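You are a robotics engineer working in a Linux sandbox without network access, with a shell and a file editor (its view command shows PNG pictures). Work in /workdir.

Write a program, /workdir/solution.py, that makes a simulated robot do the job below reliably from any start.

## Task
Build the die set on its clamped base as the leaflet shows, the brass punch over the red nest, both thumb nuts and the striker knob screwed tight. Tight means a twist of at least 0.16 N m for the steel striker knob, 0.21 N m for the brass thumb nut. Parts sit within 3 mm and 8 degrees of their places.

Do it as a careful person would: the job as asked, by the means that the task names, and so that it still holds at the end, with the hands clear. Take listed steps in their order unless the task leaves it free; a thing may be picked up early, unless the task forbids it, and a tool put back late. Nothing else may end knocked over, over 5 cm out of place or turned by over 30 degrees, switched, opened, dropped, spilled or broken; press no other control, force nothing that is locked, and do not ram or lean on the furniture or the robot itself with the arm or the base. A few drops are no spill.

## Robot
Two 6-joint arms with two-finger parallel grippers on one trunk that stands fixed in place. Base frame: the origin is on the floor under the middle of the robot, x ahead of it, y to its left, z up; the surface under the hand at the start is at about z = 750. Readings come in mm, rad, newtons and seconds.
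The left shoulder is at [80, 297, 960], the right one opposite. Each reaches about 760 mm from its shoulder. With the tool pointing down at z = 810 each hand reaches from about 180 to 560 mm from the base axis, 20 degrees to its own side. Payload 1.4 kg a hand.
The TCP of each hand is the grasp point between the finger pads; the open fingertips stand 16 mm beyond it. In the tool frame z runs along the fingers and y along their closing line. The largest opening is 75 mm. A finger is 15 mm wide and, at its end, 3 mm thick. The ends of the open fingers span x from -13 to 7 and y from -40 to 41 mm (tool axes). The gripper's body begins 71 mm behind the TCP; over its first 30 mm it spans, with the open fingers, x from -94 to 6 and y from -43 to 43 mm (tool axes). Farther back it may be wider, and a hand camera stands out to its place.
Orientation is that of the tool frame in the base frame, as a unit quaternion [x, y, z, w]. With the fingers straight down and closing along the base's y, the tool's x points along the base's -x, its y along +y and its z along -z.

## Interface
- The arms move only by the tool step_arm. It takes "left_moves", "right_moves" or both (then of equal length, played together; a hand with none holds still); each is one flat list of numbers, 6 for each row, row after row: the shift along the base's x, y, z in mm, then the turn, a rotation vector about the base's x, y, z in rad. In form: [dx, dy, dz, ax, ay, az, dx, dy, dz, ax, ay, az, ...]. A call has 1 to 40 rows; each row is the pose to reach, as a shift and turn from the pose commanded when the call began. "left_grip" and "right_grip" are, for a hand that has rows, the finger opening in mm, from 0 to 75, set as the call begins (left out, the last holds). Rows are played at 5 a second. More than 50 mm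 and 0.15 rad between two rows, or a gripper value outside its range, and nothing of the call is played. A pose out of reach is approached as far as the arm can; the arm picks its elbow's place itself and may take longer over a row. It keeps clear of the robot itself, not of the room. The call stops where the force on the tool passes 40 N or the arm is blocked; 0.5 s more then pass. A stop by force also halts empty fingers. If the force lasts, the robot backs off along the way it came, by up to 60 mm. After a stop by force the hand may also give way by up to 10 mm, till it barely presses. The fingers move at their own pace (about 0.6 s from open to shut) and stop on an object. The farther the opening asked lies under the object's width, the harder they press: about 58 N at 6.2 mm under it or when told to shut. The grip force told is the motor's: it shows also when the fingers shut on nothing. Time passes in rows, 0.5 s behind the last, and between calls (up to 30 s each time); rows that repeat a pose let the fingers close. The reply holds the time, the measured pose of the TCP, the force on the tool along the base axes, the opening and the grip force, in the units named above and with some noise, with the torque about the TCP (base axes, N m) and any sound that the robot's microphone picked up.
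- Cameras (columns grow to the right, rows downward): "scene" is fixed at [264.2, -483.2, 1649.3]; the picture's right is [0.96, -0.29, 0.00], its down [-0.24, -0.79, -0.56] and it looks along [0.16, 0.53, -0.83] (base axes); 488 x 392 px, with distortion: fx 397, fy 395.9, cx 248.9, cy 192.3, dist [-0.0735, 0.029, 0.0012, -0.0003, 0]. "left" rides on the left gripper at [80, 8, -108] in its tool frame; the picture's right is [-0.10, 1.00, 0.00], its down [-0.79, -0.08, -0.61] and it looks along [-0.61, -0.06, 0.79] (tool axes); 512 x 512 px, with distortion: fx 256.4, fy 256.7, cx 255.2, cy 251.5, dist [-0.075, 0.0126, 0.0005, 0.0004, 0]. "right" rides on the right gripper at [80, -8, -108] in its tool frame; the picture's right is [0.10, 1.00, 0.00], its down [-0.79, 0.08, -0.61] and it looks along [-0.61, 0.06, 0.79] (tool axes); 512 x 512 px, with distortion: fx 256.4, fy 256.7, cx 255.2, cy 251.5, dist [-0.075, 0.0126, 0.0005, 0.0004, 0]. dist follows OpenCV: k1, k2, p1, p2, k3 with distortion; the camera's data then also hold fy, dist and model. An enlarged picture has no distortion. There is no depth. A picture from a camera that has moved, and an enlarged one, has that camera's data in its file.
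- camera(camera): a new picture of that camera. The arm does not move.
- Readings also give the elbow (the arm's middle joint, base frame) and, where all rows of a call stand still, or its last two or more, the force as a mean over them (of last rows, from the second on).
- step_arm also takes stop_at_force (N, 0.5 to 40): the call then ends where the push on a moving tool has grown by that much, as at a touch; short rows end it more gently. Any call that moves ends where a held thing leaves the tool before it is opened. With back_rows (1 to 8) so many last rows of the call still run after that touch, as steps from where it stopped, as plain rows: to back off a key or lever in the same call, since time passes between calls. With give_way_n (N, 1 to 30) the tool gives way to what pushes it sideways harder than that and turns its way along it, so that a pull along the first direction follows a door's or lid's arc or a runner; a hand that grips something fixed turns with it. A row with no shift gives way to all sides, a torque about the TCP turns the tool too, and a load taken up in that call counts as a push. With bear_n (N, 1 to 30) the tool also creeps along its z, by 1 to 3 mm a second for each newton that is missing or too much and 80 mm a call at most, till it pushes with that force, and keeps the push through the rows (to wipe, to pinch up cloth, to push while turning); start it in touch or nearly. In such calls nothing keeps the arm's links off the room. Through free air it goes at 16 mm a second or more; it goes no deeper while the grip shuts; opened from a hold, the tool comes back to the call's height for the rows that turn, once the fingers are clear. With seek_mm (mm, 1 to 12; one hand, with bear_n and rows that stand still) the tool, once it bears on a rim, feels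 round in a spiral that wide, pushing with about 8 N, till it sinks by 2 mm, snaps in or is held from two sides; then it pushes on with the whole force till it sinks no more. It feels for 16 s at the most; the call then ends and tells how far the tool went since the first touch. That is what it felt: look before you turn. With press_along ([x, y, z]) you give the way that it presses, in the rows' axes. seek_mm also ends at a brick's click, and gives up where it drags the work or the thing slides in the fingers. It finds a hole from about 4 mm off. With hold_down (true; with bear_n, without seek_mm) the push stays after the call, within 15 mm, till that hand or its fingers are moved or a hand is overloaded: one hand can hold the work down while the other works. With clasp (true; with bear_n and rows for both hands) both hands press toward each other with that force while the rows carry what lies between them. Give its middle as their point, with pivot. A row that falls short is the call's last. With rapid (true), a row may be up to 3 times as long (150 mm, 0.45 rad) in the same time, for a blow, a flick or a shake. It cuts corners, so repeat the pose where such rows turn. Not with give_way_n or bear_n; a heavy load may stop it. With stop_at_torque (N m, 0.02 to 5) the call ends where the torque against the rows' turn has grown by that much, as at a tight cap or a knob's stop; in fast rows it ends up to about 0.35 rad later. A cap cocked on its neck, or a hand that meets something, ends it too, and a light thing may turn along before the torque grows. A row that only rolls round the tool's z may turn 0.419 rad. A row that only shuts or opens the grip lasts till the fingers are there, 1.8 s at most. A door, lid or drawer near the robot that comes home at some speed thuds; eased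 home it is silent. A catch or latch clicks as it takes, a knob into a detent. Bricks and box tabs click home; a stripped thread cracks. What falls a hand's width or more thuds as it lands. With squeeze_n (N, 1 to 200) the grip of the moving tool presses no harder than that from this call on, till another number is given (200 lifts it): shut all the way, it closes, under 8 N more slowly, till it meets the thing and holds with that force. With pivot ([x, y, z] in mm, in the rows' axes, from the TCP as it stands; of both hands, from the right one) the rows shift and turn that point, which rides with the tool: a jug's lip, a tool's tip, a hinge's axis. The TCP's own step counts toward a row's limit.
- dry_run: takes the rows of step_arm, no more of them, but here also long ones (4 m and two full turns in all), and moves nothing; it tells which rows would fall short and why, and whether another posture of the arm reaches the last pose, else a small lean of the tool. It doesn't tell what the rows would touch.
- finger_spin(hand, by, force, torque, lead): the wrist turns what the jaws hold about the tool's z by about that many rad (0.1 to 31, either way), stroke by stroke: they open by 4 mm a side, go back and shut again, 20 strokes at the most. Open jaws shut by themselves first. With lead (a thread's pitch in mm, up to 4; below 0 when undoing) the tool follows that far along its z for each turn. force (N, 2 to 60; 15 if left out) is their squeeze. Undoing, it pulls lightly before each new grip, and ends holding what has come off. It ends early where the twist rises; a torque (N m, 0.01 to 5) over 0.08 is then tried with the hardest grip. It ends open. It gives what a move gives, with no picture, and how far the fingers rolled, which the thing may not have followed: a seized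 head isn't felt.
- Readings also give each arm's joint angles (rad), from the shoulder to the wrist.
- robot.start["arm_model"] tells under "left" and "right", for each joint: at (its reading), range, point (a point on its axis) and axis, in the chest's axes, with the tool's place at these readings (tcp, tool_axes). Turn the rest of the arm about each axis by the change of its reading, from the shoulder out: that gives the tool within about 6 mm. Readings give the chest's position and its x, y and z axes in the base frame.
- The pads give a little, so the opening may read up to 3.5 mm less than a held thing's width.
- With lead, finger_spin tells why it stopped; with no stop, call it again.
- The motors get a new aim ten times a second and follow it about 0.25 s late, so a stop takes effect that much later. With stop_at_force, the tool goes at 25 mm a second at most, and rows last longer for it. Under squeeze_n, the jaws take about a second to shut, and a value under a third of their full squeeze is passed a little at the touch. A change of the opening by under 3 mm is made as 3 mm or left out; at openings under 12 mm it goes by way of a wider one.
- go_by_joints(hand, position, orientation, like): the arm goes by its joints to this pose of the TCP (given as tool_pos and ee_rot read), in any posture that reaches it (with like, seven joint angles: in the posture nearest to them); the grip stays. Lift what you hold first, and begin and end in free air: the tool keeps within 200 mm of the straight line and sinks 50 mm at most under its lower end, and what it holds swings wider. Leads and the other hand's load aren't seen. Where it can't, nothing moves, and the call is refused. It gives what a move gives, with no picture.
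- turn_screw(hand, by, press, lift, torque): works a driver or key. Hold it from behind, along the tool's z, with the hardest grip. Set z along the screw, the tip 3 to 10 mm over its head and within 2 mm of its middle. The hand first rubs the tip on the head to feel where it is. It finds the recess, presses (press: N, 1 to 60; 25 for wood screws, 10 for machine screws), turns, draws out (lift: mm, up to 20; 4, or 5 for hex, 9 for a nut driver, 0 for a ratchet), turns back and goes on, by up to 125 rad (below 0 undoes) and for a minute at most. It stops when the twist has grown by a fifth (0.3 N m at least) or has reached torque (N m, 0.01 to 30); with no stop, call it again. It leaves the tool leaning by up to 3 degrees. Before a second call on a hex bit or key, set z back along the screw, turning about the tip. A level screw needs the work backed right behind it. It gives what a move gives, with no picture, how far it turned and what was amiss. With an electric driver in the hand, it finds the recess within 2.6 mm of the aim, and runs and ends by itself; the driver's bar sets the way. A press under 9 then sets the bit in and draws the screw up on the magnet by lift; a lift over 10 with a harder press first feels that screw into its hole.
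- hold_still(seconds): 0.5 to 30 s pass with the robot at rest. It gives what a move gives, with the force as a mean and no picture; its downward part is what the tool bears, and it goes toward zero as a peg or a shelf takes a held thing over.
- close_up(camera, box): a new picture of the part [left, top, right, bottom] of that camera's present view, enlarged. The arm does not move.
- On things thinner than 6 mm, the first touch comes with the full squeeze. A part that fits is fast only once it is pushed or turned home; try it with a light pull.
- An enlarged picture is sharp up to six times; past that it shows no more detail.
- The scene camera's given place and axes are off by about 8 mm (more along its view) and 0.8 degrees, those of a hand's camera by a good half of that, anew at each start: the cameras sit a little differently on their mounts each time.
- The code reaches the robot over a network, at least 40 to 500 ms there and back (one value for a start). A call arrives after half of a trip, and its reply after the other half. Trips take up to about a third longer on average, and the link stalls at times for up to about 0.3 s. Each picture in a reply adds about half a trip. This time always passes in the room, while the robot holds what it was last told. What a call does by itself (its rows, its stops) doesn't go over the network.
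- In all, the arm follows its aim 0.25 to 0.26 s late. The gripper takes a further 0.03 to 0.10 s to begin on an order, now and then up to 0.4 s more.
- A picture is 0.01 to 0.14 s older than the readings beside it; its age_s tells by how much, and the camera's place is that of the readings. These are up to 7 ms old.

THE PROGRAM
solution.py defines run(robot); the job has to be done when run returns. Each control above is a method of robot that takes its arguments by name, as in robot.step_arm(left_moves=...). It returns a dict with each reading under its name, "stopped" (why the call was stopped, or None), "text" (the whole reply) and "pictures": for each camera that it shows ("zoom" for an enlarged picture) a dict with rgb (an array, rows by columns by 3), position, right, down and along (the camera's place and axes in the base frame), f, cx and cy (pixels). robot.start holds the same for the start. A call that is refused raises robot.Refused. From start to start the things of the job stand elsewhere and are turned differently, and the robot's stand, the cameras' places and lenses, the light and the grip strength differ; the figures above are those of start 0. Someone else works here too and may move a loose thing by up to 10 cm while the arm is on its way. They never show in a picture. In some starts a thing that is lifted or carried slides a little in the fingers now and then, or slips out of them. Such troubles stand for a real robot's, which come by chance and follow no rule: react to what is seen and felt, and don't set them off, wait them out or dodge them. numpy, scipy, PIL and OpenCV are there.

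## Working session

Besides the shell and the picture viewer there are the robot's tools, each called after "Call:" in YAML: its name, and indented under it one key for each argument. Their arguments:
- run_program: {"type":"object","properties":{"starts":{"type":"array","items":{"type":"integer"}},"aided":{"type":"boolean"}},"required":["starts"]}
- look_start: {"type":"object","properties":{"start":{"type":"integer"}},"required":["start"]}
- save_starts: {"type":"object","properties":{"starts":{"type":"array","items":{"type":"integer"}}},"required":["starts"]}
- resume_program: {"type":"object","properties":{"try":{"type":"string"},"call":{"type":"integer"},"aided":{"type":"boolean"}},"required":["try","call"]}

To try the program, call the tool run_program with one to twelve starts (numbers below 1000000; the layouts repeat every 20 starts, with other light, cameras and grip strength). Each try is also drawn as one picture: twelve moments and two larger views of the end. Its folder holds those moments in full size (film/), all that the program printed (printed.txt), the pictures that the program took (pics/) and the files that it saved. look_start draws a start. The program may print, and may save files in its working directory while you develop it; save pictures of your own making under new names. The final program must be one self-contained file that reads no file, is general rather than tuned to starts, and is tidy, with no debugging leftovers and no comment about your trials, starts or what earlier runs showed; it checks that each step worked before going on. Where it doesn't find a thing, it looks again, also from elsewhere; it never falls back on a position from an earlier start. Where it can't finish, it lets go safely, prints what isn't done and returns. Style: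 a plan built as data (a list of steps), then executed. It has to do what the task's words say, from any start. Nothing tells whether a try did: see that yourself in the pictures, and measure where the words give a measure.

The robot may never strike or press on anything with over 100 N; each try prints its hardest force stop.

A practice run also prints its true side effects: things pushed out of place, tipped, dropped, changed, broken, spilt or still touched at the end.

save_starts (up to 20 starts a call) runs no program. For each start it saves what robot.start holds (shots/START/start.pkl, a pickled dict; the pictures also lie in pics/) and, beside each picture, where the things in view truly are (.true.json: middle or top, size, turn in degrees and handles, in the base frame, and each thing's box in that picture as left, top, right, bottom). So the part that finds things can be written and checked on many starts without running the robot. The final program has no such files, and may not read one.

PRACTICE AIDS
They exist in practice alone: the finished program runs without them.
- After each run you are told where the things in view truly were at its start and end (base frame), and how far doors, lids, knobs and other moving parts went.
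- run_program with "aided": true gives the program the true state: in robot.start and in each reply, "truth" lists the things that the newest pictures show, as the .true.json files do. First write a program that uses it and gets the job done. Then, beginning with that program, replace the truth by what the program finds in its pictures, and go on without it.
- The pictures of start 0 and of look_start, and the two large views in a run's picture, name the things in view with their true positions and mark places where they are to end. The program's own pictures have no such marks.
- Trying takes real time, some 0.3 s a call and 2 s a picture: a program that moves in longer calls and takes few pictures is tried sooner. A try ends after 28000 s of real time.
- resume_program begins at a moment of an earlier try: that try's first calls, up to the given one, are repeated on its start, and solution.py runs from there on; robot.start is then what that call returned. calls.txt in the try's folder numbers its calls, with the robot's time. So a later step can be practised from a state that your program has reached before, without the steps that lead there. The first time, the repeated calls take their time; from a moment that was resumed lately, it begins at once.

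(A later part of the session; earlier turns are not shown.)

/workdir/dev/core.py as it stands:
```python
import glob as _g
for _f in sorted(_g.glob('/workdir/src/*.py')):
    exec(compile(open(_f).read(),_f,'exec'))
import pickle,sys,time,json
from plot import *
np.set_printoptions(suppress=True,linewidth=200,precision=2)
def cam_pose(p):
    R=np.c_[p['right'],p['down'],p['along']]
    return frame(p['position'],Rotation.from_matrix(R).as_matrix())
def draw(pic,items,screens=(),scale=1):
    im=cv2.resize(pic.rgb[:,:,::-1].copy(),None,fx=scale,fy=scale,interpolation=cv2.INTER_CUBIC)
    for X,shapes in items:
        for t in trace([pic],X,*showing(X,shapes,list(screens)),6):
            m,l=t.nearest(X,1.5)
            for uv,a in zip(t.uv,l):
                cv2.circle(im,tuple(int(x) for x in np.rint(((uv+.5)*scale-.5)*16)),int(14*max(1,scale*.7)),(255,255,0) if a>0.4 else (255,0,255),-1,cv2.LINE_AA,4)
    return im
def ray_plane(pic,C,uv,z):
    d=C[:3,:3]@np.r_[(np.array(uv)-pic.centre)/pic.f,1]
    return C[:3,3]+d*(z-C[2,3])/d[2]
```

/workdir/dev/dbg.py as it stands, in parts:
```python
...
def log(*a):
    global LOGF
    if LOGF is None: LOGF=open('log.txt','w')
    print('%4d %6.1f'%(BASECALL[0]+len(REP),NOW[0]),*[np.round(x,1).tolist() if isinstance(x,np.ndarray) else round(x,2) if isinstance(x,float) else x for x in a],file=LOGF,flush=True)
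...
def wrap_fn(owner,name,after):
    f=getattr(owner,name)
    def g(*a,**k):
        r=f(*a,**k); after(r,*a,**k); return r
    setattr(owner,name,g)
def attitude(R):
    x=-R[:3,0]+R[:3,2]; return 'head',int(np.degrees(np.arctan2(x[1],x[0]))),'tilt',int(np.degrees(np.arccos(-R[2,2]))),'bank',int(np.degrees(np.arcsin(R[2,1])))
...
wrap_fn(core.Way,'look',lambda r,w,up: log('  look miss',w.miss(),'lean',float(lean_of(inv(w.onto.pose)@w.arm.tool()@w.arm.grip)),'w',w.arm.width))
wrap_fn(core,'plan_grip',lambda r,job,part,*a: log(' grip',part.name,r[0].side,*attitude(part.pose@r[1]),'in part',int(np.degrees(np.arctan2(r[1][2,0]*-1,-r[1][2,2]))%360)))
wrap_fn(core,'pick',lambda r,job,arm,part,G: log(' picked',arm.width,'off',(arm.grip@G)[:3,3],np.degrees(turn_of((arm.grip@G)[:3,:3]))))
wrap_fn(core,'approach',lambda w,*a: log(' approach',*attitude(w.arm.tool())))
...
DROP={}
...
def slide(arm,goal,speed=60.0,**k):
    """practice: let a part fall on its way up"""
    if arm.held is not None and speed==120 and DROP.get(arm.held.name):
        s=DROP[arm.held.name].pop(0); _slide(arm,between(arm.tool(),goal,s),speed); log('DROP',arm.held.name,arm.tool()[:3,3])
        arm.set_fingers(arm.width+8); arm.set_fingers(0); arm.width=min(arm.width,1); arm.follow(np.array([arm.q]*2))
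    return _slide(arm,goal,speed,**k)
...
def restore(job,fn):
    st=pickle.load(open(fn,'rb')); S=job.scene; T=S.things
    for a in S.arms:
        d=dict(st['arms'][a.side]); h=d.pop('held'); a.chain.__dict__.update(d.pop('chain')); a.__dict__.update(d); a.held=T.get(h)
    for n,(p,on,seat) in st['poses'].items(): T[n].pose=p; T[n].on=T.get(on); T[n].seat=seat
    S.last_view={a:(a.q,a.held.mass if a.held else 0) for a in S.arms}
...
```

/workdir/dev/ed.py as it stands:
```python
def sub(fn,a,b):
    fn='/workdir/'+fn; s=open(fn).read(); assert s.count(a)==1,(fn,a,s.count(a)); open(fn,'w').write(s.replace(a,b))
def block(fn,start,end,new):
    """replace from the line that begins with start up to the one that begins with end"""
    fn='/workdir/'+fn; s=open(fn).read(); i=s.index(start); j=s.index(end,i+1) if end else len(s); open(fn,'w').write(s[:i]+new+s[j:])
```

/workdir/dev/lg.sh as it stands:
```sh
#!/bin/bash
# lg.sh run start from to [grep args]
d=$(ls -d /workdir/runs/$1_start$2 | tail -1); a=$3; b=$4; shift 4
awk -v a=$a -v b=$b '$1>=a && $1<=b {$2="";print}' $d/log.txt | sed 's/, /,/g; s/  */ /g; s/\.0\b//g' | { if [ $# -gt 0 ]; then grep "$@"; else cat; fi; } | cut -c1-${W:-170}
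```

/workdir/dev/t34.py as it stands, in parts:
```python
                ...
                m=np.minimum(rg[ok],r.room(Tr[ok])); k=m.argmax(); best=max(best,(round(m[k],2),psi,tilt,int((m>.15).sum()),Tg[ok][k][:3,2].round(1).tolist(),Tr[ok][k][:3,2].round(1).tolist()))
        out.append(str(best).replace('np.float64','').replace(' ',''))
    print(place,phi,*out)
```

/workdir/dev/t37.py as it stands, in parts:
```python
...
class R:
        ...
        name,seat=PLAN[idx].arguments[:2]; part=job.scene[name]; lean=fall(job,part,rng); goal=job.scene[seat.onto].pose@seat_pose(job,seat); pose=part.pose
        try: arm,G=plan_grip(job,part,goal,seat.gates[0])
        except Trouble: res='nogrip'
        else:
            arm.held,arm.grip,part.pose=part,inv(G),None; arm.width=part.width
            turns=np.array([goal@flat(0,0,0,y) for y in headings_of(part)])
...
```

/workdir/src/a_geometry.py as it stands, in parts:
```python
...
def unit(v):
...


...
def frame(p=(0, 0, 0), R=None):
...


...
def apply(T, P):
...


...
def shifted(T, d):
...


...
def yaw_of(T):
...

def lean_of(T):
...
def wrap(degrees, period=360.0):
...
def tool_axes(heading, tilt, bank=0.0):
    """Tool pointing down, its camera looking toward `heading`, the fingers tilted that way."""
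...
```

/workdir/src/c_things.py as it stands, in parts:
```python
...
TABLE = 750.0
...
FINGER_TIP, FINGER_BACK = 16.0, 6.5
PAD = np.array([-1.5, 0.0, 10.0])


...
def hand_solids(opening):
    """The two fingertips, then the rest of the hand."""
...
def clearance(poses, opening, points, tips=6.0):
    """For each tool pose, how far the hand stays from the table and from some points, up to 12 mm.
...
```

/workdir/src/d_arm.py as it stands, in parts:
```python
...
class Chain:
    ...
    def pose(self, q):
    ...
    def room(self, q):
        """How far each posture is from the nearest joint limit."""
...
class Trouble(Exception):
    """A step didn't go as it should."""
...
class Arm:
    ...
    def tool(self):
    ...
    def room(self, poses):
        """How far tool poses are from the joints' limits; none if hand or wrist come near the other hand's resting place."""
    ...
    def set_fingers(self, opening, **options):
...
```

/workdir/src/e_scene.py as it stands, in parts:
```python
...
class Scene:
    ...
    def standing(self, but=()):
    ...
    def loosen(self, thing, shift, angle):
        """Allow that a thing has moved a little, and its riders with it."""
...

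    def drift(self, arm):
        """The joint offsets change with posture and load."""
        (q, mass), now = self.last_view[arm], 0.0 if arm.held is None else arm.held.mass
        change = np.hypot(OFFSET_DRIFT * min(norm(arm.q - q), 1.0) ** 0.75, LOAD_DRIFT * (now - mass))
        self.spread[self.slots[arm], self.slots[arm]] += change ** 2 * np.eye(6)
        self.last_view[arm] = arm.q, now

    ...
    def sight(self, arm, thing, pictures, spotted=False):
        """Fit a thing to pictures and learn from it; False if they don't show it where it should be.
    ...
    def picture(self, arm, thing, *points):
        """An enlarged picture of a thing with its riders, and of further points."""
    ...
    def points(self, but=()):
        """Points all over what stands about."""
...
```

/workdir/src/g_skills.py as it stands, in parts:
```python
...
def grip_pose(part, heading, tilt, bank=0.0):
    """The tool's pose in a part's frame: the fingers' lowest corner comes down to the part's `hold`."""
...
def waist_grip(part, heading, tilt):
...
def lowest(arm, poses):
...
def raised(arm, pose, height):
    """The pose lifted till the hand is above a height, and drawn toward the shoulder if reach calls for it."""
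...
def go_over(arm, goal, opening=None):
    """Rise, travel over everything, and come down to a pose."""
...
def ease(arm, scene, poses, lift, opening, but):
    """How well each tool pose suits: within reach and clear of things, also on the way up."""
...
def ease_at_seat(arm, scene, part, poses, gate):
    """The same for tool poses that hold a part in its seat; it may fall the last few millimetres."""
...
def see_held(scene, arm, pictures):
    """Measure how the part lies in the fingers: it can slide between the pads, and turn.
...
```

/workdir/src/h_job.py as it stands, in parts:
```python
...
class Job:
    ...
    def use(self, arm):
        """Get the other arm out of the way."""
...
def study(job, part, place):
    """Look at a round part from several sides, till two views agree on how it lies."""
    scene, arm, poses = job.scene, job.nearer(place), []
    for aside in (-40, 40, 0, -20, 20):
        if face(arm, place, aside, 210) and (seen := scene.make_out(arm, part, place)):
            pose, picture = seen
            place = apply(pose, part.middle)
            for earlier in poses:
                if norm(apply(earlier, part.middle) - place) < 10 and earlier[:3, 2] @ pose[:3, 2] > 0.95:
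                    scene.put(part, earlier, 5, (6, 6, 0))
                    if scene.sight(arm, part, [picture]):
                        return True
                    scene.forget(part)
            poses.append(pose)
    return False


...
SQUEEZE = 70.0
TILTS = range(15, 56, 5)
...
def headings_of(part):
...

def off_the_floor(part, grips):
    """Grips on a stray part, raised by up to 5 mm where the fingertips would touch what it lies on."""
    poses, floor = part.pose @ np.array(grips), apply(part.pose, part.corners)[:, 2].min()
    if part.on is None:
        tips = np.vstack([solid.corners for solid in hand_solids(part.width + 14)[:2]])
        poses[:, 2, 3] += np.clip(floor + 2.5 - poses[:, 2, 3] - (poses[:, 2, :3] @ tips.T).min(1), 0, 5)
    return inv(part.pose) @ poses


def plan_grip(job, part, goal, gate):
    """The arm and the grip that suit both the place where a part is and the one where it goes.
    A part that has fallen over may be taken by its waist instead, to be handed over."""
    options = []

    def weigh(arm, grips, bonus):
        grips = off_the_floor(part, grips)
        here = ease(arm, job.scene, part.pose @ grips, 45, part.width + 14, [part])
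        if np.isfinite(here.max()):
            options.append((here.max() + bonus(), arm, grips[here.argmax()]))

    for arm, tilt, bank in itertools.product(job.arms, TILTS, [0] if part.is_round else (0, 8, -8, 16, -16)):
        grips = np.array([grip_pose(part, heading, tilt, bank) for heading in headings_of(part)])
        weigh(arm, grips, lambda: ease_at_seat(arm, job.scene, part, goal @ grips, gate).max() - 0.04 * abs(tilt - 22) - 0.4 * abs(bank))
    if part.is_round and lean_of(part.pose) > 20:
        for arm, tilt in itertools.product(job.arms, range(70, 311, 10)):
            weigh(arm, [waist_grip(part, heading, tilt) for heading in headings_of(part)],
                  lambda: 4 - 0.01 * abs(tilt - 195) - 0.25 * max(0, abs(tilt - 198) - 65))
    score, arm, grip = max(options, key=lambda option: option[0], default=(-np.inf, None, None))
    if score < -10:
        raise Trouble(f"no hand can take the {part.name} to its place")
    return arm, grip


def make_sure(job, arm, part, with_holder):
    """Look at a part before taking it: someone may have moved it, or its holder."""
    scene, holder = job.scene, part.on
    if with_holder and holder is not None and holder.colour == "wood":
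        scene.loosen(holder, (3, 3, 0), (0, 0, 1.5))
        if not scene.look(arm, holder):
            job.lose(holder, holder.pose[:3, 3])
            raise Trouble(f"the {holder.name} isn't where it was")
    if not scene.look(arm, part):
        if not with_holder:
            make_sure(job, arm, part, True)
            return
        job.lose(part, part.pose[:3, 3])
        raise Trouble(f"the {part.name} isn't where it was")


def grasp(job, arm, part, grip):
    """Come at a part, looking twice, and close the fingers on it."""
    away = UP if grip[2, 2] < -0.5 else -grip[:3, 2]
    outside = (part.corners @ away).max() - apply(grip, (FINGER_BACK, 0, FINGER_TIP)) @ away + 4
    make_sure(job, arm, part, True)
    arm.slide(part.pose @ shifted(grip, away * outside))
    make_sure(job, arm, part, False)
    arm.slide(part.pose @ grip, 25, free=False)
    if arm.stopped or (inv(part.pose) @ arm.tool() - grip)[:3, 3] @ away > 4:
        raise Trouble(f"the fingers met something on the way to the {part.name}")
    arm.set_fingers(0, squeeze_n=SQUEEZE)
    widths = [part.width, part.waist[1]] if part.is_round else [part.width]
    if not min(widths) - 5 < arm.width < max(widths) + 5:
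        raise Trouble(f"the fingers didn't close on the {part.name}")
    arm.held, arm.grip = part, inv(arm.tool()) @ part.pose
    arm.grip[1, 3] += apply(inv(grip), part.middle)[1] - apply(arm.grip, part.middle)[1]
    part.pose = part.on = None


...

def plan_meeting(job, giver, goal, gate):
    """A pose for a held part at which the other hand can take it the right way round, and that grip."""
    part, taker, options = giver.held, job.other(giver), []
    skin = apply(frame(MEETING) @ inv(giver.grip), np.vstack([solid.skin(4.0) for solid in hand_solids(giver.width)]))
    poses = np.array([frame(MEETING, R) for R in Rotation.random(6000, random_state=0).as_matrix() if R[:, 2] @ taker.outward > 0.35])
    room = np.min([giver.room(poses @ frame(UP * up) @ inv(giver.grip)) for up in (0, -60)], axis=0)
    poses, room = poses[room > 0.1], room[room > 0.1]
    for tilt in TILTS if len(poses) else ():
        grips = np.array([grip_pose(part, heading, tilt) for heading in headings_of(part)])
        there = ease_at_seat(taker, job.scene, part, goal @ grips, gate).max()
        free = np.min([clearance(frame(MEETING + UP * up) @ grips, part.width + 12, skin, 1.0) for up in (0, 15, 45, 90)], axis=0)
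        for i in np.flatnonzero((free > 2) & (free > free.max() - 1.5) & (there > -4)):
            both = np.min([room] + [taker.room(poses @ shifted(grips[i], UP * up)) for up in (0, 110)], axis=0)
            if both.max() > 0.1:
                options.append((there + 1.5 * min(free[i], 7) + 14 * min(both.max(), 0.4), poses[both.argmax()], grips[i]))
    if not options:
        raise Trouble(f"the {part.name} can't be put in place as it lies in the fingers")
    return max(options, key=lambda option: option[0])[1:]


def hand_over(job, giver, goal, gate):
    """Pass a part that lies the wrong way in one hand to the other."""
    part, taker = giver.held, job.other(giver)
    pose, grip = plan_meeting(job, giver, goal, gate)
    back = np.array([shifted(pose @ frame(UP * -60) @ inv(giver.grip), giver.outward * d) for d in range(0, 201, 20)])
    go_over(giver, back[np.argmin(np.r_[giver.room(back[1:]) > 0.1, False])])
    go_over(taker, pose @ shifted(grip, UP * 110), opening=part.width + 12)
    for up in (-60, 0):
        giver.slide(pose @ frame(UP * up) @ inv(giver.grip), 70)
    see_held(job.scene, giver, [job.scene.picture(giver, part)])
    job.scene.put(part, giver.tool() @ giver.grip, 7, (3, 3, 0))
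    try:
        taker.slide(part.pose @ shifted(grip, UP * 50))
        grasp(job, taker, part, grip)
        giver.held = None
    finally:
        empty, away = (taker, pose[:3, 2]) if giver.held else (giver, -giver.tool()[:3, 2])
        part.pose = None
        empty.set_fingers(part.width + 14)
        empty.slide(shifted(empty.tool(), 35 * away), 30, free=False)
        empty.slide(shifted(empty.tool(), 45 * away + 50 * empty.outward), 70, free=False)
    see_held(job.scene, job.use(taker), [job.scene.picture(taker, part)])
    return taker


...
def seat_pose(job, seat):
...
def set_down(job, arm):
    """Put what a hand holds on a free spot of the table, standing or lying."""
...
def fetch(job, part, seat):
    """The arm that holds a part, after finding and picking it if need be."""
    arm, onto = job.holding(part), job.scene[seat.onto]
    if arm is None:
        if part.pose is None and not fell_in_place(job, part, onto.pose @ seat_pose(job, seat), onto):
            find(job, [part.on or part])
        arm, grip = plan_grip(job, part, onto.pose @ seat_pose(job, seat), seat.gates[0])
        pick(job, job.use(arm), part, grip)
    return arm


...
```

```bash
cd /workdir/dev && grep -c "left the tool" ../runs/026_*/log.txt | tr '\n' ' '; cat > t39.py <<'E'
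from t37 import *
def case(run,start):
    d=f'/workdir/runs/{run}_start{start}'; import dbg
    job=Job(R(start%20)); fn=sorted(glob.glob(d+'/st/*.pkl'))[-1]; dbg.restore(job,fn)
    part=[t for t in job.scene.standing() if t.width and t.on is None][0]
    return job,part
CASES=[('025',0),('025',2),('026',21),('026',26),('026',28),('026',30)]
if __name__=='__main__':
  for c in CASES:
    job,part=case(*c); mid=apply(part.pose,part.middle); ax=part.pose[:3,2]; print(c,part.name,mid.round(),ax); pts=job.scene.points([part]); C=apply(part.pose,part.corners); floor=C[:,2].min()
    for elbow in (.5,.2):
      rows=[]
      for arm in job.arms:
        arm.chain.limits[2,0]=elbow
        P=[];M=[]
        for h,t,b in itertools.product(range(-180,180,15),range(-30,56,10),(-20,0,20)):
            Rm=tool_axes(h,t,b)
            for s in (-.25,0,.25):
                p=mid+ax*s*part.height; y=(C-p)@Rm[:,1]; T=frame(p-Rm@PAD+Rm[:,1]*(y.max()+y.min())/2,Rm); op=np.ptp(y)+7
                tips=np.vstack([x.corners for x in hand_solids(op)[:2]]); up=floor+2-apply(T,tips)[:,2].min()
                if up>7 or op>75: continue
                T[2,3]+=max(up,0); P.append(T); M.append((h,t,b,s,op,np.degrees(np.arcsin(abs(ax@Rm[:,1])))))
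        P=np.array(P); room=np.minimum(arm.room(P),arm.room(frame(UP*20)@P))
        for i in np.flatnonzero(room>.05):
            rows.append((round(min(clearance([frame(UP*u)@P[i]],M[i][4],pts,2)[0] for u in (0,25)),1),arm.side,*np.round(M[i],2).tolist(),round(room[i],2)))
      rows.sort(reverse=True); print(' elbow',elbow,len(rows),sum(r[0]>1 for r in rows)); 
      for lo,hi in ((0,15),(15,40),(70,91)): print('    ',[r for r in rows if lo<=r[7]<hi][:1])
E
OMP_NUM_THREADS=1 python3 t39.py 2>&1 | sed 's/np.float64//g'
```

```text
../runs/026_start21/log.txt:0 ../runs/026_start23/log.txt:0 ../runs/026_start26/log.txt:1 ../runs/026_start28/log.txt:0 ../runs/026_start29/log.txt:0 ../runs/026_start30/log.txt:0 ('025', 0) brass punch [545. -28. 754.] [-0.98 -0.14  0.11]
 elbow 0.5 282 0
     [((-5.2), 'right', 0.0, 30.0, 0.0, 0.0, 27.48, 8.31, (0.67))]
     [((-5.2), 'right', -15.0, 10.0, 20.0, 0.25, 33.57, 19.53, (0.56))]
     [((-4.9), 'right', -90.0, -20.0, 0.0, 0.25, 46.79, 79.68, (0.16))]
 elbow 0.2 308 0
     [((-5.2), 'right', 15.0, 10.0, 20.0, 0.25, 27.3, 8.29, (0.26))]
     [((-5.2), 'right', -15.0, 10.0, 20.0, 0.25, 33.57, 19.53, (0.86))]
     [((-4.9), 'right', -90.0, -20.0, 0.0, 0.25, 46.79, 79.68, (0.16))]
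('025', 2) second bush [548. 211. 764.] [ 0.06  0.99 -0.14]
 elbow 0.5 551 88
     [((8.0), 'left', 90.0, -10.0, -20.0, 0.25, 30.88, 0.22, (0.41))]
     [((10.1), 'left', -60.0, 30.0, -20.0, 0.25, 40.13, 33.95, (0.34))]
     [((10.5), 'left', -15.0, 30.0, 0.0, -0.25, 41.05, 75.71, (1.16))]
 elbow 0.2 574 90
     [((8.0), 'left', 90.0, -10.0, -20.0, 0.25, 30.88, 0.22, (0.41))]
     [((10.1), 'left', -60.0, 30.0, -20.0, 0.25, 40.13, 33.95, (0.4))]
     [((10.5), 'left', -15.0, 30.0, 0.0, -0.25, 41.05, 75.71, (1.3))]
('026', 21) brass punch [640.  62. 755.] [-0.99 -0.1   0.13]
 elbow 0.5 52 0
     [((-5.7), 'left', 15.0, 40.0, 0.0, 0.25, 28.07, 9.4, (0.25))]
     [((-2.8), 'left', -30.0, 40.0, 0.0, -0.25, 40.25, 35.2, (0.4))]
     []
 elbow 0.2 65 0
     [((-5.7), 'left', 15.0, 40.0, 0.0, 0.25, 28.07, 9.4, (0.55))]
     [((-2.3), 'left', -30.0, 30.0, 0.0, 0.25, 40.25, 35.2, (0.21))]
     [((-3.0), 'left', -75.0, 50.0, 0.0, 0.25, 46.96, 78.08, (0.33))]
('026', 26) brass punch [ 669. -140.  759.] [-0.99  0.07  0.13]
 elbow 0.5 44 24
     [((6.1), 'right', 0.0, 40.0, 0.0, 0.0, 26.45, 4.0, (0.42))]
     [((6.1), 'right', 30.0, 40.0, 0.0, 0.0, 39.81, 33.69, (0.43))]
     []
 elbow 0.2 50 28
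     [((6.1), 'right', 0.0, 40.0, 0.0, 0.0, 26.45, 4.0, (0.72))]
     [((6.1), 'right', 30.0, 40.0, 0.0, 0.0, 39.81, 33.69, (0.73))]
     []
('026', 28) brass punch [587.  -6. 758.] [ 0.82 -0.56  0.13]
 elbow 0.5 141 8
     [((-3.6), 'right', -45.0, 10.0, 20.0, 0.0, 29.82, 12.65, (0.15))]
     [((-2.7), 'right', -60.0, 0.0, 20.0, -0.25, 36.83, 26.74, (0.17))]
     [((3.9), 'right', 45.0, 40.0, 0.0, 0.25, 47.04, 76.84, (0.65))]
 elbow 0.2 161 8
     [((-3.6), 'right', -45.0, 10.0, 20.0, 0.0, 29.82, 12.65, (0.45))]
     [((-2.7), 'right', -60.0, 0.0, 20.0, -0.25, 36.83, 26.74, (0.47))]
     [((3.9), 'right', 45.0, 40.0, 0.0, 0.25, 47.04, 76.84, (0.95))]
('026', 30) first spring [492. 301. 770.] [ 0.93  0.37 -0.01]
 elbow 0.5 515 33
     [((6.9), 'left', 15.0, -10.0, -20.0, 0.25, 34.73, 6.39, (0.21))]
     [((6.4), 'left', 0.0, 20.0, -20.0, 0.25, 47.73, 20.43, (1.09))]
     [((-1.0), 'left', -75.0, 50.0, 0.0, 0.25, 69.05, 83.33, (0.53))]
 elbow 0.2 516 33
     [((6.9), 'left', 15.0, -10.0, -20.0, 0.25, 34.73, 6.39, (0.21))]
     [((6.4), 'left', 0.0, 20.0, -20.0, 0.25, 47.73, 20.43, (1.09))]
     [((-1.0), 'left', -75.0, 50.0, 0.0, 0.25, 69.05, 83.33, (0.53))]
```

```bash
cd /workdir/dev && python3 - <<'E'
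from ed import *
block('src/h_job.py','def off_the_floor(','def make_sure(','''def off_the_floor(part, grips):
    """Grips on a stray part, raised by up to 7 mm where the fingertips would touch what it lies on."""
    poses, floor = part.pose @ np.array(grips), apply(part.pose, part.corners)[:, 2].min()
    if part.on is None:
        tips = np.vstack([solid.corners for solid in hand_solids(part.width + 14)[:2]])
        poses[:, 2, 3] += np.clip(floor + 2.5 - poses[:, 2, 3] - (poses[:, 2, :3] @ tips.T).min(1), 0, 7)
    return inv(part.pose) @ poses


def span_of(part, grip):
    """The part's extent along the fingers' closing line."""
    return np.ptp(part.corners @ grip[:3, 1])


def plan_grip(job, part, goal, gate):
    """The arm and the grip that suit both the place where a part is and the one where it goes, or None.
    A part that has fallen over may be taken by its waist instead, to be handed over."""
    options = []

    def weigh(arm, grips, bonus):
        grips = off_the_floor(part, grips)
        here = ease(arm, job.scene, part.pose @ grips, 45, part.width + 14, [part])
        if here.max() > -4:
            options.append((here.max() + bonus(), arm, grips[here.argmax()]))

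    for arm, tilt, bank in itertools.product(job.arms, TILTS, [0] if part.is_round else (0, 8, -8, 16, -16)):
        grips = np.array([grip_pose(part, heading, tilt, bank) for heading in headings_of(part)])
        weigh(arm, grips, lambda: ease_at_seat(arm, job.scene, part, goal @ grips, gate).max() - 0.04 * abs(tilt - 22) - 0.4 * abs(bank))
    if part.is_round and lean_of(part.pose) > 20:
        for arm, tilt in itertools.product(job.arms, range(70, 311, 10)):
            weigh(arm, [waist_grip(part, heading, tilt) for heading in headings_of(part)],
                  lambda: 4 - 0.01 * abs(tilt - 195) - 0.25 * max(0, abs(tilt - 198) - 65))
    score, arm, grip = max(options, key=lambda option: option[0], default=(-np.inf, None, None))
    return (arm, grip) if score > -10 else None


def plan_any_grip(job, part):
    """Any free grip on a part that lies awkwardly: across it, by its ends, or at worst askew."""
    axis, options = part.pose[:3, 2], []
    along = np.degrees(np.arctan2(axis[1], axis[0])) if part.is_round else yaw_of(part.pose)
    for heading, bank, share in itertools.product(range(0, 360, 15), (0, -20, 20), (0.5, 0.25, 0.75)):
        axes = [part.pose[:3, :3].T @ tool_axes(along + heading, tilt, bank) for tilt in range(-30, 56, 5)]
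        across = part.corners @ axes[0][:, 1]
        place = UP * share * part.height
        place += axes[0][:, 1] * ((across.max() + across.min()) / 2 - place @ axes[0][:, 1])
        skew = abs(wrap(np.degrees(np.arcsin(axes[0][2, 1])), 90))
        if np.ptp(across) > 66 or skew > 35:
            continue
        grips = off_the_floor(part, [frame(place - R @ PAD, R) for R in axes])
        for arm in job.arms:
            here = ease(arm, job.scene, part.pose @ grips, 20, np.ptp(across) + 9, [part])
            options.append((here.max() - 0.2 * skew - 0.05 * abs(bank) - 4 * abs(share - 0.5), arm, grips[here.argmax()]))
    score, arm, grip = max(options, key=lambda option: option[0])
    if score < -8:
        raise Trouble(f"no hand can get at the {part.name}")
    return arm, grip


''')
block('src/h_job.py','def grasp(','def plan_meeting(','''def grasp(job, arm, part, grip, side):
    """Come at a part from a side (in its own frame), looking twice, and close the fingers on it."""
    away, opening = unit(side - (side @ grip[:3, 1]) * grip[:3, 1]), arm.width
    outside = (part.corners @ away).max() - (apply(grip, TIP_EDGE) @ away).min() + 4
    make_sure(job, arm, part, True)
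    arm.slide(part.pose @ shifted(grip, away * outside))
    make_sure(job, arm, part, False)
    arm.slide(part.pose @ grip, 25, free=False)
    if arm.stopped or (inv(part.pose) @ arm.tool() - grip)[:3, 3] @ away > 4:
        raise Trouble(f"the fingers met something on the way to the {part.name}")
    arm.set_fingers(0, squeeze_n=SQUEEZE)
    if not 0.45 * min(span_of(part, grip), part.width) < arm.width < opening - 4:
        raise Trouble(f"the fingers didn't close on the {part.name}")
    arm.held, arm.grip = part, inv(arm.tool()) @ part.pose
    arm.grip[1, 3] += apply(inv(grip), part.middle)[1] - apply(arm.grip, part.middle)[1]
    part.pose = part.on = None


def pick(job, arm, part, grip, opening):
    top = apply(part.pose, part.corners)[:, 2].max()
    go_over(job.use(arm), raised(arm, part.pose @ grip, max(HOVER, top + 12)), opening=opening)
    grasp(job, arm, part, grip, part.pose[2, :3])
    arm.slide(raised(arm, arm.tool(), lowest(arm, [arm.tool()]) + 36), 25, free=False)
    see_held(job.scene, arm, [job.scene.picture(arm, part)])


''')
sub('src/h_job.py','grasp(job, taker, part, grip)','grasp(job, taker, part, grip, UP)')
sub('src/h_job.py','''        arm, grip = plan_grip(job, part, onto.pose @ seat_pose(job, seat), seat.gates[0])
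        pick(job, job.use(arm), part, grip)
    return arm
''','''        plan = plan_grip(job, part, onto.pose @ seat_pose(job, seat), seat.gates[0])
        arm, grip = plan or plan_any_grip(job, part)
        pick(job, arm, part, grip, part.width + 14 if plan else span_of(part, grip) + 9)
        if not plan:
            set_down(job, arm)
            raise Trouble(f"the {part.name} had to be moved into the open")
    return arm
''')
sub('src/h_job.py','''                    if scene.sight(arm, part, [picture]):
                        return True
''','''                    if scene.sight(arm, part, [picture]):
                        scene.settle(part)
                        return True
''')
sub('src/e_scene.py','''    def drift(self, arm):''','''    def settle(self, part):
        """Lift a stray part that seems sunk into what it lies on."""
        middle, lowest_point = apply(part.pose, part.middle), apply(part.pose, part.corners)[:, 2].min()
        P = self.points([part])
        floor = P[(norm((P - middle)[:, :2], axis=1) < 6) & (P[:, 2] < middle[2]), 2].max(initial=TABLE)
        sunk = max(0.0, floor - lowest_point)
        part.pose = shifted(part.pose, UP * sunk)
        self.loosen(part, sunk, 0)

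    def drift(self, arm):''')
sub('src/c_things.py','''PAD = np.array([-1.5, 0.0, 10.0])
''','''TIP_EDGE = [(-6, 0, FINGER_TIP), (FINGER_BACK, 0, FINGER_TIP)]
PAD = np.array([-1.5, 0.0, 10.0])
''')
sub('dev/dbg.py',"wrap_fn(core,'plan_grip',lambda r,job,part,*a: log(","for _n in ('plan_grip','plan_any_grip'): wrap_fn(core,_n,lambda r,job,part,*a: r and log(")
sub('dev/dbg.py',"lambda r,job,arm,part,G: log(' picked'","lambda r,job,arm,part,G,op: log(' picked'")
sub('dev/t37.py','''        try: arm,G=plan_grip(job,part,goal,seat.gates[0])
        except Trouble: res='nogrip'
        else:
''','''        plan=plan_grip(job,part,goal,seat.gates[0])
        if not plan:
            try: plan_any_grip(job,part); res='any'
            except Trouble: res='nogrip'
        else:
            arm,G=plan
''')
E
cat > t40.py <<'E'
from t39 import *
for c in CASES:
    job,part=case(*c); job.scene.settle(part); t=time.time(); name,seat=[s.arguments[:2] for s in PLAN[2:] if s.arguments[0]==part.name][0]
    p=plan_grip(job,part,job.scene[seat.onto].pose@seat_pose(job,seat),seat.gates[0]); t1=time.time()
    try: arm,G=p or plan_any_grip(job,part)
    except Trouble as e: print(c,e); continue
    import dbg
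    T=part.pose@G; print(c,part.name,bool(p),arm.side,*dbg.attitude(T),'y',G[:3,1],'span',span_of(part,G).round(),'clear',clearance([T],part.width+14 if p else span_of(part,G)+9,job.scene.points([part])),'%.0f %.0f s'%(t1-t,time.time()-t1))
E
OMP_NUM_THREADS=1 python3 t40.py
```

```text
('025', 0) brass punch True left head -2 tilt 26 bank -23 y [ 0.34 -0.94 -0.  ] span 19.0 clear [-0.99] 3 0 s
('025', 2) second bush True left head -47 tilt 51 bank 51 y [-0.77 -0.64 -0.  ] span 24.0 clear [-0.34] 3 0 s
('026', 21) brass punch False left head -24 tilt 39 bank 0 y [-0.02 -0.87 -0.5 ] span 31.0 clear [1.25] 2 7 s
('026', 26) brass punch False right head -4 tilt 39 bank 0 y [ 0.03 -1.    0.  ] span 19.0 clear [10.49] 2 7 s
('026', 28) brass punch False right head 55 tilt 45 bank 0 y [-0.13 -0.01 -0.99] span 39.0 clear [5.45] 3 10 s
('026', 30) first spring True left head 23 tilt 43 bank 19 y [-0.34  0.94 -0.  ] span 21.0 clear [-0.86] 2 0 s
```

```bash
cd /workdir/dev && python3 - <<'E'
from ed import *
block('src/h_job.py','    options = []\n\n    def weigh','    for arm, tilt, bank in','''    options, (lift, least) = [], (20, 3) if part.on is None else (45, -4)

    def weigh(arm, grips, bonus):
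        poses = part.pose @ off_the_floor(part, grips)
        here = ease(arm, job.scene, poses, lift, part.width + 14, [part])
        here = np.where(here > least, here - 23 * np.abs(poses[:, 2, 1]), -np.inf)
        if np.isfinite(here.max()):
            options.append((here.max() + bonus(), arm, inv(part.pose) @ poses[here.argmax()]))

''')
sub('src/h_job.py',' - 0.04 * abs(tilt - 22) - 0.4 * abs(bank))',' - 0.04 * abs(tilt - 22))')
E
export OMP_NUM_THREADS=1 OPENBLAS_NUM_THREADS=1; python3 t40.py; (python3 t37.py 1 50 v > /workdir/tmp/a.txt 2>&1 &) ; timeout 500 python3 t37.py 2 50 v; sleep 25; cat /workdir/tmp/a.txt
```

```text
('025', 0) brass punch False left head -2 tilt 24 bank -20 y [ 0.28 -0.96 -0.04] span 19.0 clear [2.01] 3 11 s
('025', 2) second bush False left head -93 tilt 34 bank 0 y [ 0.04 -1.    0.  ] span 24.0 clear [10.35] 3 9 s
('026', 21) brass punch False left head -24 tilt 39 bank 0 y [-0.02 -0.87 -0.5 ] span 31.0 clear [1.25] 3 8 s
('026', 26) brass punch False right head -4 tilt 39 bank 0 y [ 0.03 -1.    0.  ] span 19.0 clear [10.49] 3 8 s
('026', 28) brass punch False right head 55 tilt 45 bank 0 y [-0.13 -0.01 -0.99] span 39.0 clear [5.45] 3 11 s
('026', 30) first spring False left head 21 tilt 30 bank 0 y [-0.01  1.   -0.  ] span 21.0 clear [6.39] 2 8 s
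10 knob 50 [645.  45. 764.] [-0.74  0.2   0.64]
7 brass punch 82 [555. -18. 759.] [-0.42  0.9   0.14]
1 knob 180 [619.  23. 764.] [-0. -0. -1.]
1 knob 50 [618.  41. 764.] [-0.74 -0.22  0.64]
('bush', 0) {'direct': 2}
('bush', 98) {'hand': 5}
('bush', 180) {'hand': 3}
('knob', 50) {'nogrip': 2, 'direct': 3, 'any': 2}
('knob', 180) {'any': 2, 'nogrip': 1}
('nest', 0) {'direct': 2}
('nest', 90) {'nomeet': 1, 'direct': 1, 'hand': 1}
('nut', 0) {'direct': 2}
('nut', 180) {'hand': 3}
('punch', 82) {'any': 2, 'hand': 8, 'direct': 2, 'nogrip': 1}
('punch', 180) {'hand': 2}
('spring', 90) {'direct': 2, 'hand': 3}
330.1815574169159
7 knob 50 [535.  10. 764.] [ 0.05 -0.76  0.64]
13 knob 180 [652. -14. 764.] [ 0. -0. -1.]
0 knob 50 [656.  29. 764.] [0.47 0.6  0.64]
12 brass punch 82 [656. -30. 759.] [-0.74  0.65  0.14]
('bush', 0) {'direct': 3}
('bush', 98) {'hand': 5}
('bush', 180) {'hand': 2}
('knob', 50) {'any': 3, 'nogrip': 2, 'direct': 2}
('knob', 180) {'hand': 2, 'nogrip': 1}
('nest', 0) {'direct': 2}
('nest', 180) {'hand': 3}
('nut', 0) {'direct': 1}
('nut', 180) {'hand': 4}
('punch', 82) {'hand': 4, 'any': 3, 'nogrip': 1}
('punch', 180) {'hand': 6, 'any': 1}
('spring', 90) {'direct': 2, 'hand': 3}
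327.4718518257141
```

```bash
cd /workdir/dev && cat > e10.py <<'E'
import dbg,core
from core import *
NAMES=dict.fromkeys(('brass punch','black punch','knob','first spring'),1)|dict.fromkeys(('second nut','first bush'),.5)
def run(robot):
    rng=np.random.default_rng(int(abs(sum(robot.start['left_tool_pos'])+sum(robot.start['left_ft_force'])*7)*10))
    for n,p in NAMES.items():
        if rng.random()<p: dbg.DROP[n]=[rng.uniform(.4,1)]
    dbg.run(robot)
E
(python3 mock.py 3 15 | cut -c1-200) & python3 mock.py 0 19 | cut -c1-200; wait
```

```text
3 883 384 ['The die set is built.\n'] ('49 39 20 34 19 29 29 44 39 29 19 29 49', {})
15 881 384 ['The die set is built.\n'] ('49 39 29 45 24 39 19 34 39 19 24 45 35', {})
0 879 383 ['The die set is built.\n'] ('49 39 20 34 20 29 29 44 30 21 19 29 40', {})
19 887 386 ['The die set is built.\n'] ('49 40 20 34 20 30 29 29 24 29 19 29 54', {})
```

Call:
run_program:
  starts: [21,26,28,30,31]
  aided: true

```text
start 21: the program ran to its end; ended at 923 s after 474 calls; force stops 0; side effects: none; picture: runs/027_start21/film.png
truly, at the start (base frame, mm): silver punch plate middle [442.0, -250.0, 772.0], turned -105.0 degrees; green backing plate middle [524.0, -272.0, 771.0], turned -105.0 degrees; red nest middle [349.0, 220.0, 771.0], turned -103.0 degrees; yellow die spring middle [495.0, 304.0, 789.0], turned -103.0 degrees; bronze bush middle [468.0, 191.0, 774.0], turned -103.0 degrees; brass punch middle [585.0, -16.0, 775.0], turned -83.0 degrees; blue nest middle [374.0, 329.0, 771.0], turned -103.0 degrees; yellow die spring middle [482.0, 247.0, 789.0], turned -103.0 degrees; bronze bush middle [409.0, 204.0, 774.0], turned -103.0 degrees; black punch middle [572.0, 93.0, 775.0],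 turned -83.0 degrees; steel striker knob middle [579.0, 38.0, 789.0], turned -83.0 degrees; brass thumb nut middle [435.0, 317.0, 766.0], turned -103.0 degrees; brass thumb nut middle [422.0, 261.0, 766.0], turned -103.0 degrees; plate rest middle [486.0, -262.0, 758.0], turned -105.0 degrees; wooden peg board middle [420.0, 261.0, 763.0], turned -103.0 degrees; steel weight middle [460.0, 434.0, 759.0], turned -90.0 degrees
truly, at the end (base frame, mm): silver punch plate middle [484.0, 9.0, 842.0], turned -90.0 degrees; green backing plate middle [524.0, -272.0, 771.0], turned -105.0 degrees; red nest middle [484.0, 33.0, 772.0], turned -101.0 degrees; yellow die spring middle [484.0, 74.0, 798.0], turned 116.0 degrees; bronze bush middle [484.0, -54.0, 843.0], turned -160.0 degrees; brass punch middle [549.0, -30.0, 769.0], turned -60.0 degrees; blue nest middle [484.0, -13.0, 772.0], turned -180.0 degrees; yellow die spring middle [484.0, -54.0, 798.0], turned -160.0 degrees; bronze bush middle [484.0, 74.0, 843.0], turned -176.0 degrees; black punch middle [572.0, 93.0, 775.0], turned -83.0 degrees; steel striker knob middle [579.0, 38.0, 789.0], turned -83.0 degrees; brass thumb nut middle [435.0, 317.0, 766.0], turned -103.0 degrees; brass thumb nut middle [422.0, 261.0, 766.0], turned -103.0 degrees; wooden peg board middle [420.0, 261.0, 763.0], turned -103.0 degrees; steel weight middle [460.0, 434.0, 759.0], turned -90.0 degrees; plate rest middle [486.0, -262.0, 758.0], turned -105.0 degrees

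start 26: the program ran to its end; ended at 2236 s after 946 calls; force stops 0; side effects: none; picture: runs/027_start26/film.png
truly, at the start (base frame, mm): silver punch plate middle [403.0, -181.0, 772.0], turned -116.0 degrees; green backing plate middle [480.0, -218.0, 771.0], turned -116.0 degrees; red nest middle [379.0, 182.0, 771.0], turned -83.0 degrees; yellow die spring middle [487.0, 311.0, 789.0], turned -83.0 degrees; bronze bush middle [500.0, 196.0, 774.0], turned -83.0 degrees; brass punch middle [598.0, -134.0, 775.0], turned -101.0 degrees; blue nest middle [365.0, 293.0, 771.0], turned -83.0 degrees; yellow die spring middle [495.0, 254.0, 789.0], turned -83.0 degrees; bronze bush middle [441.0, 188.0, 774.0], turned -83.0 degrees; black punch middle [618.0, -26.0, 775.0], turned -101.0 degrees; steel striker knob middle [608.0, -80.0, 789.0], turned -101.0 degrees; brass thumb nut middle [426.0, 303.0, 766.0], turned -83.0 degrees; brass thumb nut middle [433.0, 246.0, 766.0], turned -83.0 degrees; plate rest middle [444.0, -200.0, 758.0], turned -116.0 degrees; wooden peg board middle [431.0, 245.0, 763.0], turned -83.0 degrees; punch block middle [608.0, -80.0, 767.0], turned -101.0 degrees
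truly, at the end (base frame, mm): silver punch plate middle [485.0, 10.0, 842.0], turned -90.0 degrees; green backing plate middle [484.0, 10.0, 863.0], turned -90.0 degrees; red nest middle [484.0, 33.0, 772.0], turned 40.0 degrees; yellow die spring middle [484.0, 74.0, 798.0], turned 139.0 degrees; bronze bush middle [484.0, -54.0, 843.0], turned -102.0 degrees; blue nest middle [485.0, -13.0, 772.0], turned -70.0 degrees; yellow die spring middle [484.0, -54.0, 798.0], turned -60.0 degrees; bronze bush middle [484.0, 74.0, 843.0], turned -83.0 degrees; black punch middle [485.0, -12.0, 839.0], turned 165.0 degrees; steel striker knob middle [484.0, 10.0, 874.0], turned -55.0 degrees; brass thumb nut middle [484.0, -54.0, 876.0], turned -39.0 degrees; brass thumb nut middle [484.0, 74.0, 876.0], turned -35.0 degrees; wooden peg board middle [431.0, 245.0, 763.0], turned -83.0 degrees; steel weight middle [460.0, 434.0, 759.0], turned -90.0 degrees; plate rest middle [444.0, -200.0, 758.0], turned -116.0 degrees; steel weight middle [460.0, 490.0, 759.0], turned -90.0 degrees

start 28: the program ran to its end; ended at 2151 s after 901 calls; force stops 0; side effects: none; picture: runs/027_start28/film.png
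truly, at the start (base frame, mm): silver punch plate middle [489.0, -196.0, 772.0], turned -88.0 degrees; green backing plate middle [574.0, -193.0, 771.0], turned -88.0 degrees; red nest middle [369.0, 204.0, 771.0], turned -107.0 degrees; yellow die spring middle [521.0, 277.0, 789.0], turned -107.0 degrees; bronze bush middle [485.0, 166.0, 774.0], turned -107.0 degrees; brass punch middle [665.0, -51.0, 775.0], turned -61.0 degrees; blue nest middle [402.0, 311.0, 771.0], turned -107.0 degrees; yellow die spring middle [504.0, 221.0, 789.0], turned -107.0 degrees; bronze bush middle [428.0, 184.0, 774.0], turned -107.0 degrees; black punch middle [612.0, 45.0, 775.0], turned -61.0 degrees; steel striker knob middle [639.0, -3.0, 789.0], turned -61.0 degrees; brass thumb nut middle [462.0, 295.0, 766.0], turned -107.0 degrees; brass thumb nut middle [445.0, 239.0, 766.0], turned -107.0 degrees; plate rest middle [534.0, -194.0, 758.0], turned -88.0 degrees; wooden peg board middle [443.0, 240.0, 763.0], turned -107.0 degrees; punch block middle [639.0, -3.0, 767.0], turned -61.0 degrees
truly, at the end (base frame, mm): silver punch plate middle [485.0, 10.0, 842.0], turned -90.0 degrees; green backing plate middle [484.0, 10.0, 863.0], turned -90.0 degrees; red nest middle [484.0, 33.0, 772.0], turned -19.0 degrees; yellow die spring middle [484.0, 74.0, 798.0], turned 149.0 degrees; bronze bush middle [484.0, -54.0, 843.0], turned -130.0 degrees; blue nest middle [484.0, -13.0, 772.0], turned -160.0 degrees; yellow die spring middle [484.0, -54.0, 798.0], turned -161.0 degrees; bronze bush middle [484.0, 74.0, 843.0], turned 147.0 degrees; black punch middle [485.0, -13.0, 839.0], turned -105.0 degrees; steel striker knob middle [484.0, 10.0, 874.0], turned -85.0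 degrees; brass thumb nut middle [484.0, -54.0, 876.0], turned -79.0 degrees; brass thumb nut middle [484.0, 74.0, 876.0], turned -94.0 degrees; wooden peg board middle [443.0, 240.0, 763.0], turned -107.0 degrees; steel weight middle [460.0, 434.0, 759.0], turned -90.0 degrees; steel weight middle [460.0, 490.0, 759.0], turned -90.0 degrees; gold collar middle [520.0, 434.0, 758.0], turned -90.0 degrees

start 30: the program ran to its end; ended at 3664 s after 1386 calls; force stops 0; side effects: tool nut was dropped, not set down; tool spring was dropped, not set down; tool bush was dropped, not set down; picture: runs/027_start30/film.png
truly, at the start (base frame, mm): silver punch plate middle [479.0, -294.0, 772.0], turned -56.0 degrees; green backing plate middle [549.0, -246.0, 771.0], turned -56.0 degrees; red nest middle [398.0, 216.0, 771.0], turned -102.0 degrees; yellow die spring middle [542.0, 303.0, 789.0], turned -102.0 degrees; bronze bush middle [517.0, 190.0, 774.0], turned -102.0 degrees; brass punch middle [665.0, -68.0, 775.0], turned -59.0 degrees; blue nest middle [420.0, 326.0, 771.0], turned -102.0 degrees; yellow die spring middle [530.0, 246.0, 789.0], turned -102.0 degrees; bronze bush middle [458.0, 202.0, 774.0], turned -102.0 degrees; black punch middle [609.0, 26.0, 775.0], turned -59.0 degrees; steel striker knob middle [637.0, -21.0, 789.0], turned -59.0 degrees; brass thumb nut middle [481.0, 315.0, 766.0], turned -102.0 degrees; brass thumb nut middle [470.0, 258.0, 766.0], turned -102.0 degrees; plate rest middle [516.0, -269.0, 758.0], turned -56.0 degrees; steel weight middle [460.0, 490.0, 759.0], turned -90.0 degrees; steel weight middle [460.0, 546.0, 759.0], turned -90.0 degrees
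truly, at the end (base frame, mm): silver punch plate middle [484.0, 9.0, 842.0], turned 90.0 degrees; green backing plate middle [484.0, 10.0, 863.0], turned 90.0 degrees; red nest middle [484.0, 32.0, 772.0], turned 11.0 degrees; bronze bush middle [484.0, -54.0, 843.0], turned -119.0 degrees; brass punch middle [484.0, 32.0, 839.0], turned -57.0 degrees; blue nest middle [485.0, -13.0, 772.0], turned -101.0 degrees; yellow die spring middle [484.0, -54.0, 798.0], turned -100.0 degrees; bronze bush middle [484.0, 74.0, 843.0], turned -170.0 degrees; black punch middle [484.0, -14.0, 839.0], turned -104.0 degrees; steel striker knob middle [690.0, -36.0, 764.0], turned 46.0 degrees; brass thumb nut middle [484.0, -54.0, 876.0], turned -146.0 degrees; brass thumb nut middle [484.0, 74.0, 876.0], turned -64.0 degrees; steel weight middle [460.0, 434.0, 759.0], turned -90.0 degrees; wooden peg board middle [468.0, 259.0, 763.0], turned -102.0 degrees; steel weight middle [460.0, 490.0, 759.0], turned -90.0 degrees; gold collar middle [520.0, 434.0, 758.0], turned -90.0 degrees
/workdir/src/b_vision.py:65: RuntimeWarning: overflow encountered in multiply
  return np.array([cv2.distanceTransform(np.uint8(~mask), cv2.DIST_L2, 3) for mask in masks]) * 2

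start 31: the program ran to its end; ended at 2265 s after 834 calls; force stops 0; side effects: lip weight was pushed out of place; picture: runs/027_start31/film.png
truly, at the start (base frame, mm): silver punch plate middle [406.0, -270.0, 772.0], turned -88.0 degrees; green backing plate middle [491.0, -268.0, 771.0], turned -88.0 degrees; red nest middle [407.0, 229.0, 771.0], turned -105.0 degrees; yellow die spring middle [556.0, 307.0, 789.0], turned -105.0 degrees; bronze bush middle [524.0, 196.0, 774.0], turned -105.0 degrees; brass punch middle [605.0, -70.0, 775.0], turned -125.0 degrees; blue nest middle [435.0, 337.0, 771.0], turned -105.0 degrees; yellow die spring middle [541.0, 251.0, 789.0], turned -105.0 degrees; bronze bush middle [466.0, 211.0, 774.0], turned -105.0 degrees; black punch middle [668.0, 20.0, 775.0], turned -125.0 degrees; steel striker knob middle [637.0, -25.0, 789.0], turned -125.0 degrees; brass thumb nut middle [496.0, 323.0, 766.0], turned -105.0 degrees; brass thumb nut middle [481.0, 267.0, 766.0], turned -105.0 degrees; plate rest middle [451.0, -269.0, 758.0], turned -88.0 degrees; wooden peg board middle [479.0, 268.0, 763.0], turned -105.0 degrees; steel weight middle [460.0, 434.0, 759.0], turned -90.0 degrees
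truly, at the end (base frame, mm): silver punch plate middle [485.0, 10.0, 842.0], turned -90.0 degrees; green backing plate middle [491.0, -268.0, 771.0], turned -88.0 degrees; red nest middle [484.0, 33.0, 772.0], turned -20.0 degrees; yellow die spring middle [483.0, 74.0, 798.0], turned 134.0 degrees; bronze bush middle [484.0, -54.0, 843.0], turned -129.0 degrees; brass punch middle [485.0, 33.0, 839.0], turned -169.0 degrees; blue nest middle [484.0, -13.0, 772.0], turned -150.0 degrees; yellow die spring middle [485.0, -54.0, 798.0], turned -129.0 degrees; bronze bush middle [484.0, 74.0, 843.0], turned -149.0 degrees; black punch middle [656.0, 25.0, 803.0], turned -124.0 degrees; steel striker knob middle [637.0, -25.0, 789.0], turned -125.0 degrees; brass thumb nut middle [496.0, 323.0, 766.0], turned -105.0 degrees; brass thumb nut middle [481.0, 267.0, 766.0], turned -105.0 degrees; plate rest middle [451.0, -269.0, 758.0], turned -88.0 degrees; steel weight middle [464.0, 433.0, 759.0], turned -91.0 degrees; wooden peg board middle [479.0, 268.0, 763.0], turned -105.0 degrees
/workdir/src/b_vision.py:65: RuntimeWarning: overflow encountered in multiply
  return np.array([cv2.distanceTransform(np.uint8(~mask), cv2.DIST_L2, 3) for mask in masks]) * 2
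```

```bash
cd /workdir; for s in 21 26 28 30 31; do echo == $s; W=130 dev/lg.sh 027 $s 0 9999 -E "DROP|PRINT|TRUTH|handed|set down|CRASH|left the tool" | grep -v "TRUTH.*\[48[345],\(3[234]\|7[34]\|-1[234]\|-5[345]\|9\|1[01]\)," | sed 's/PRINT [^:]*:/P/' | grep -v "slipped" | uniq -f1 | head -40; done
```

```text
== 21
108 DROP first spring [485.2,308.9,909.3]
219 DROP first bush [401.9,211.2,920.7]
223 TRUTH bronze bush [408,208,774] -102 0
358 DROP brass punch [559.5,-32.7,938.5]
362 TRUTH brass punch [549,-30,769] -60 0
376 P the brass punch isn't where it was
474 P brass punch over the red nest; black punch over the blue nest; green plate on the posts; first thumb nut on it
== 26
110 DROP first spring [481.3,317.9,901.5]
211 DROP first bush [431.4,191.8,925.6]
352 DROP brass punch [555.1,-148.2,942.9]
356 TRUTH brass punch [500,-114,758] -138 83
370 TRUTH green backing plate [479,-215,784] -119 15
371 TRUTH green backing plate [478,-214,771] -120 0
371 TRUTH brass punch [504,-114,758] -128 86
391 handed 17.1 head -179 tilt 49 bank 0
425 DROP black punch [588.9,-42.2,953.9]
429 TRUTH black punch [597,-34,803] -101 0
485 P the plate rest isn't where it was
522 P the green plate sticks above its place
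666 TRUTH brass thumb nut [402,218,766] -83 0
669 P the second nut isn't where it was
816 DROP knob [587.3,-93.3,876.5]
820 TRUTH steel striker knob [599,-83,797] -101 0
946 PRINT The die set is built.
== 28
118 DROP first spring [499.5,293.8,946.4]
219 DROP first bush [410.6,196,910.2]
361 DROP brass punch [637.8,-48.2,926.8]
365 TRUTH brass punch [572,-77,758] -74 82
400 handed 17.3 head -179 tilt 14 bank 0
433 DROP black punch [585.9,66.1,912.8]
437 TRUTH black punch [599,51,803] -61 0
638 DROP second nut [438.1,305,860.7]
642 TRUTH brass thumb nut [459,293,766] -107 0
769 DROP knob [620.1,20.6,876.3]
773 TRUTH steel striker knob [632,0,797] -62 0
901 PRINT The die set is built.
== 30
124 DROP first spring [530.6,319.9,930.7]
219 TRUTH bronze bush [395,224,774] -111 0
221 P the first bush isn't where it was
239 DROP first bush [383.4,237.6,893.9]
390 DROP brass punch [637.8,-67.9,948.8]
394 TRUTH brass punch [646,-75,803] -59 0
448 DROP black punch [588.7,50.6,938]
452 TRUTH black punch [594,33,803] -59 0
650 DROP second nut [463.5,333.7,904.6]
654 TRUTH brass thumb nut [477,317,766] -101 0
819 DROP knob [624.3,-17.2,900.8]
823 TRUTH steel striker knob [690,-36,764] 46 90
864 TRUTH silver mechanism [580,546,781] -90 0
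864 TRUTH silver mechanism [580,490,781] -90 0
903 P can't find the knob
1386 P striker knob in the green plate; striker knob tight
== 31
132 DROP first spring [558.9,310.1,941.9]
369 DROP brass punch [591.8,-85.6,918]
373 TRUTH brass punch [590,-77,803] -125 0
424 DROP black punch [657,25.5,943.9]
428 TRUTH black punch [656,25,803] -124 0
528 P can't find the black punch
603 P the black punch isn't where it was
695 P the black punch doesn't show where it should be
717 set down [339.5,1.2,823.2]
766 P the black punch isn't where it was
834 P black punch over the blue nest; green plate on the posts; first thumb nut on its post; first thumb nut tight; 
```

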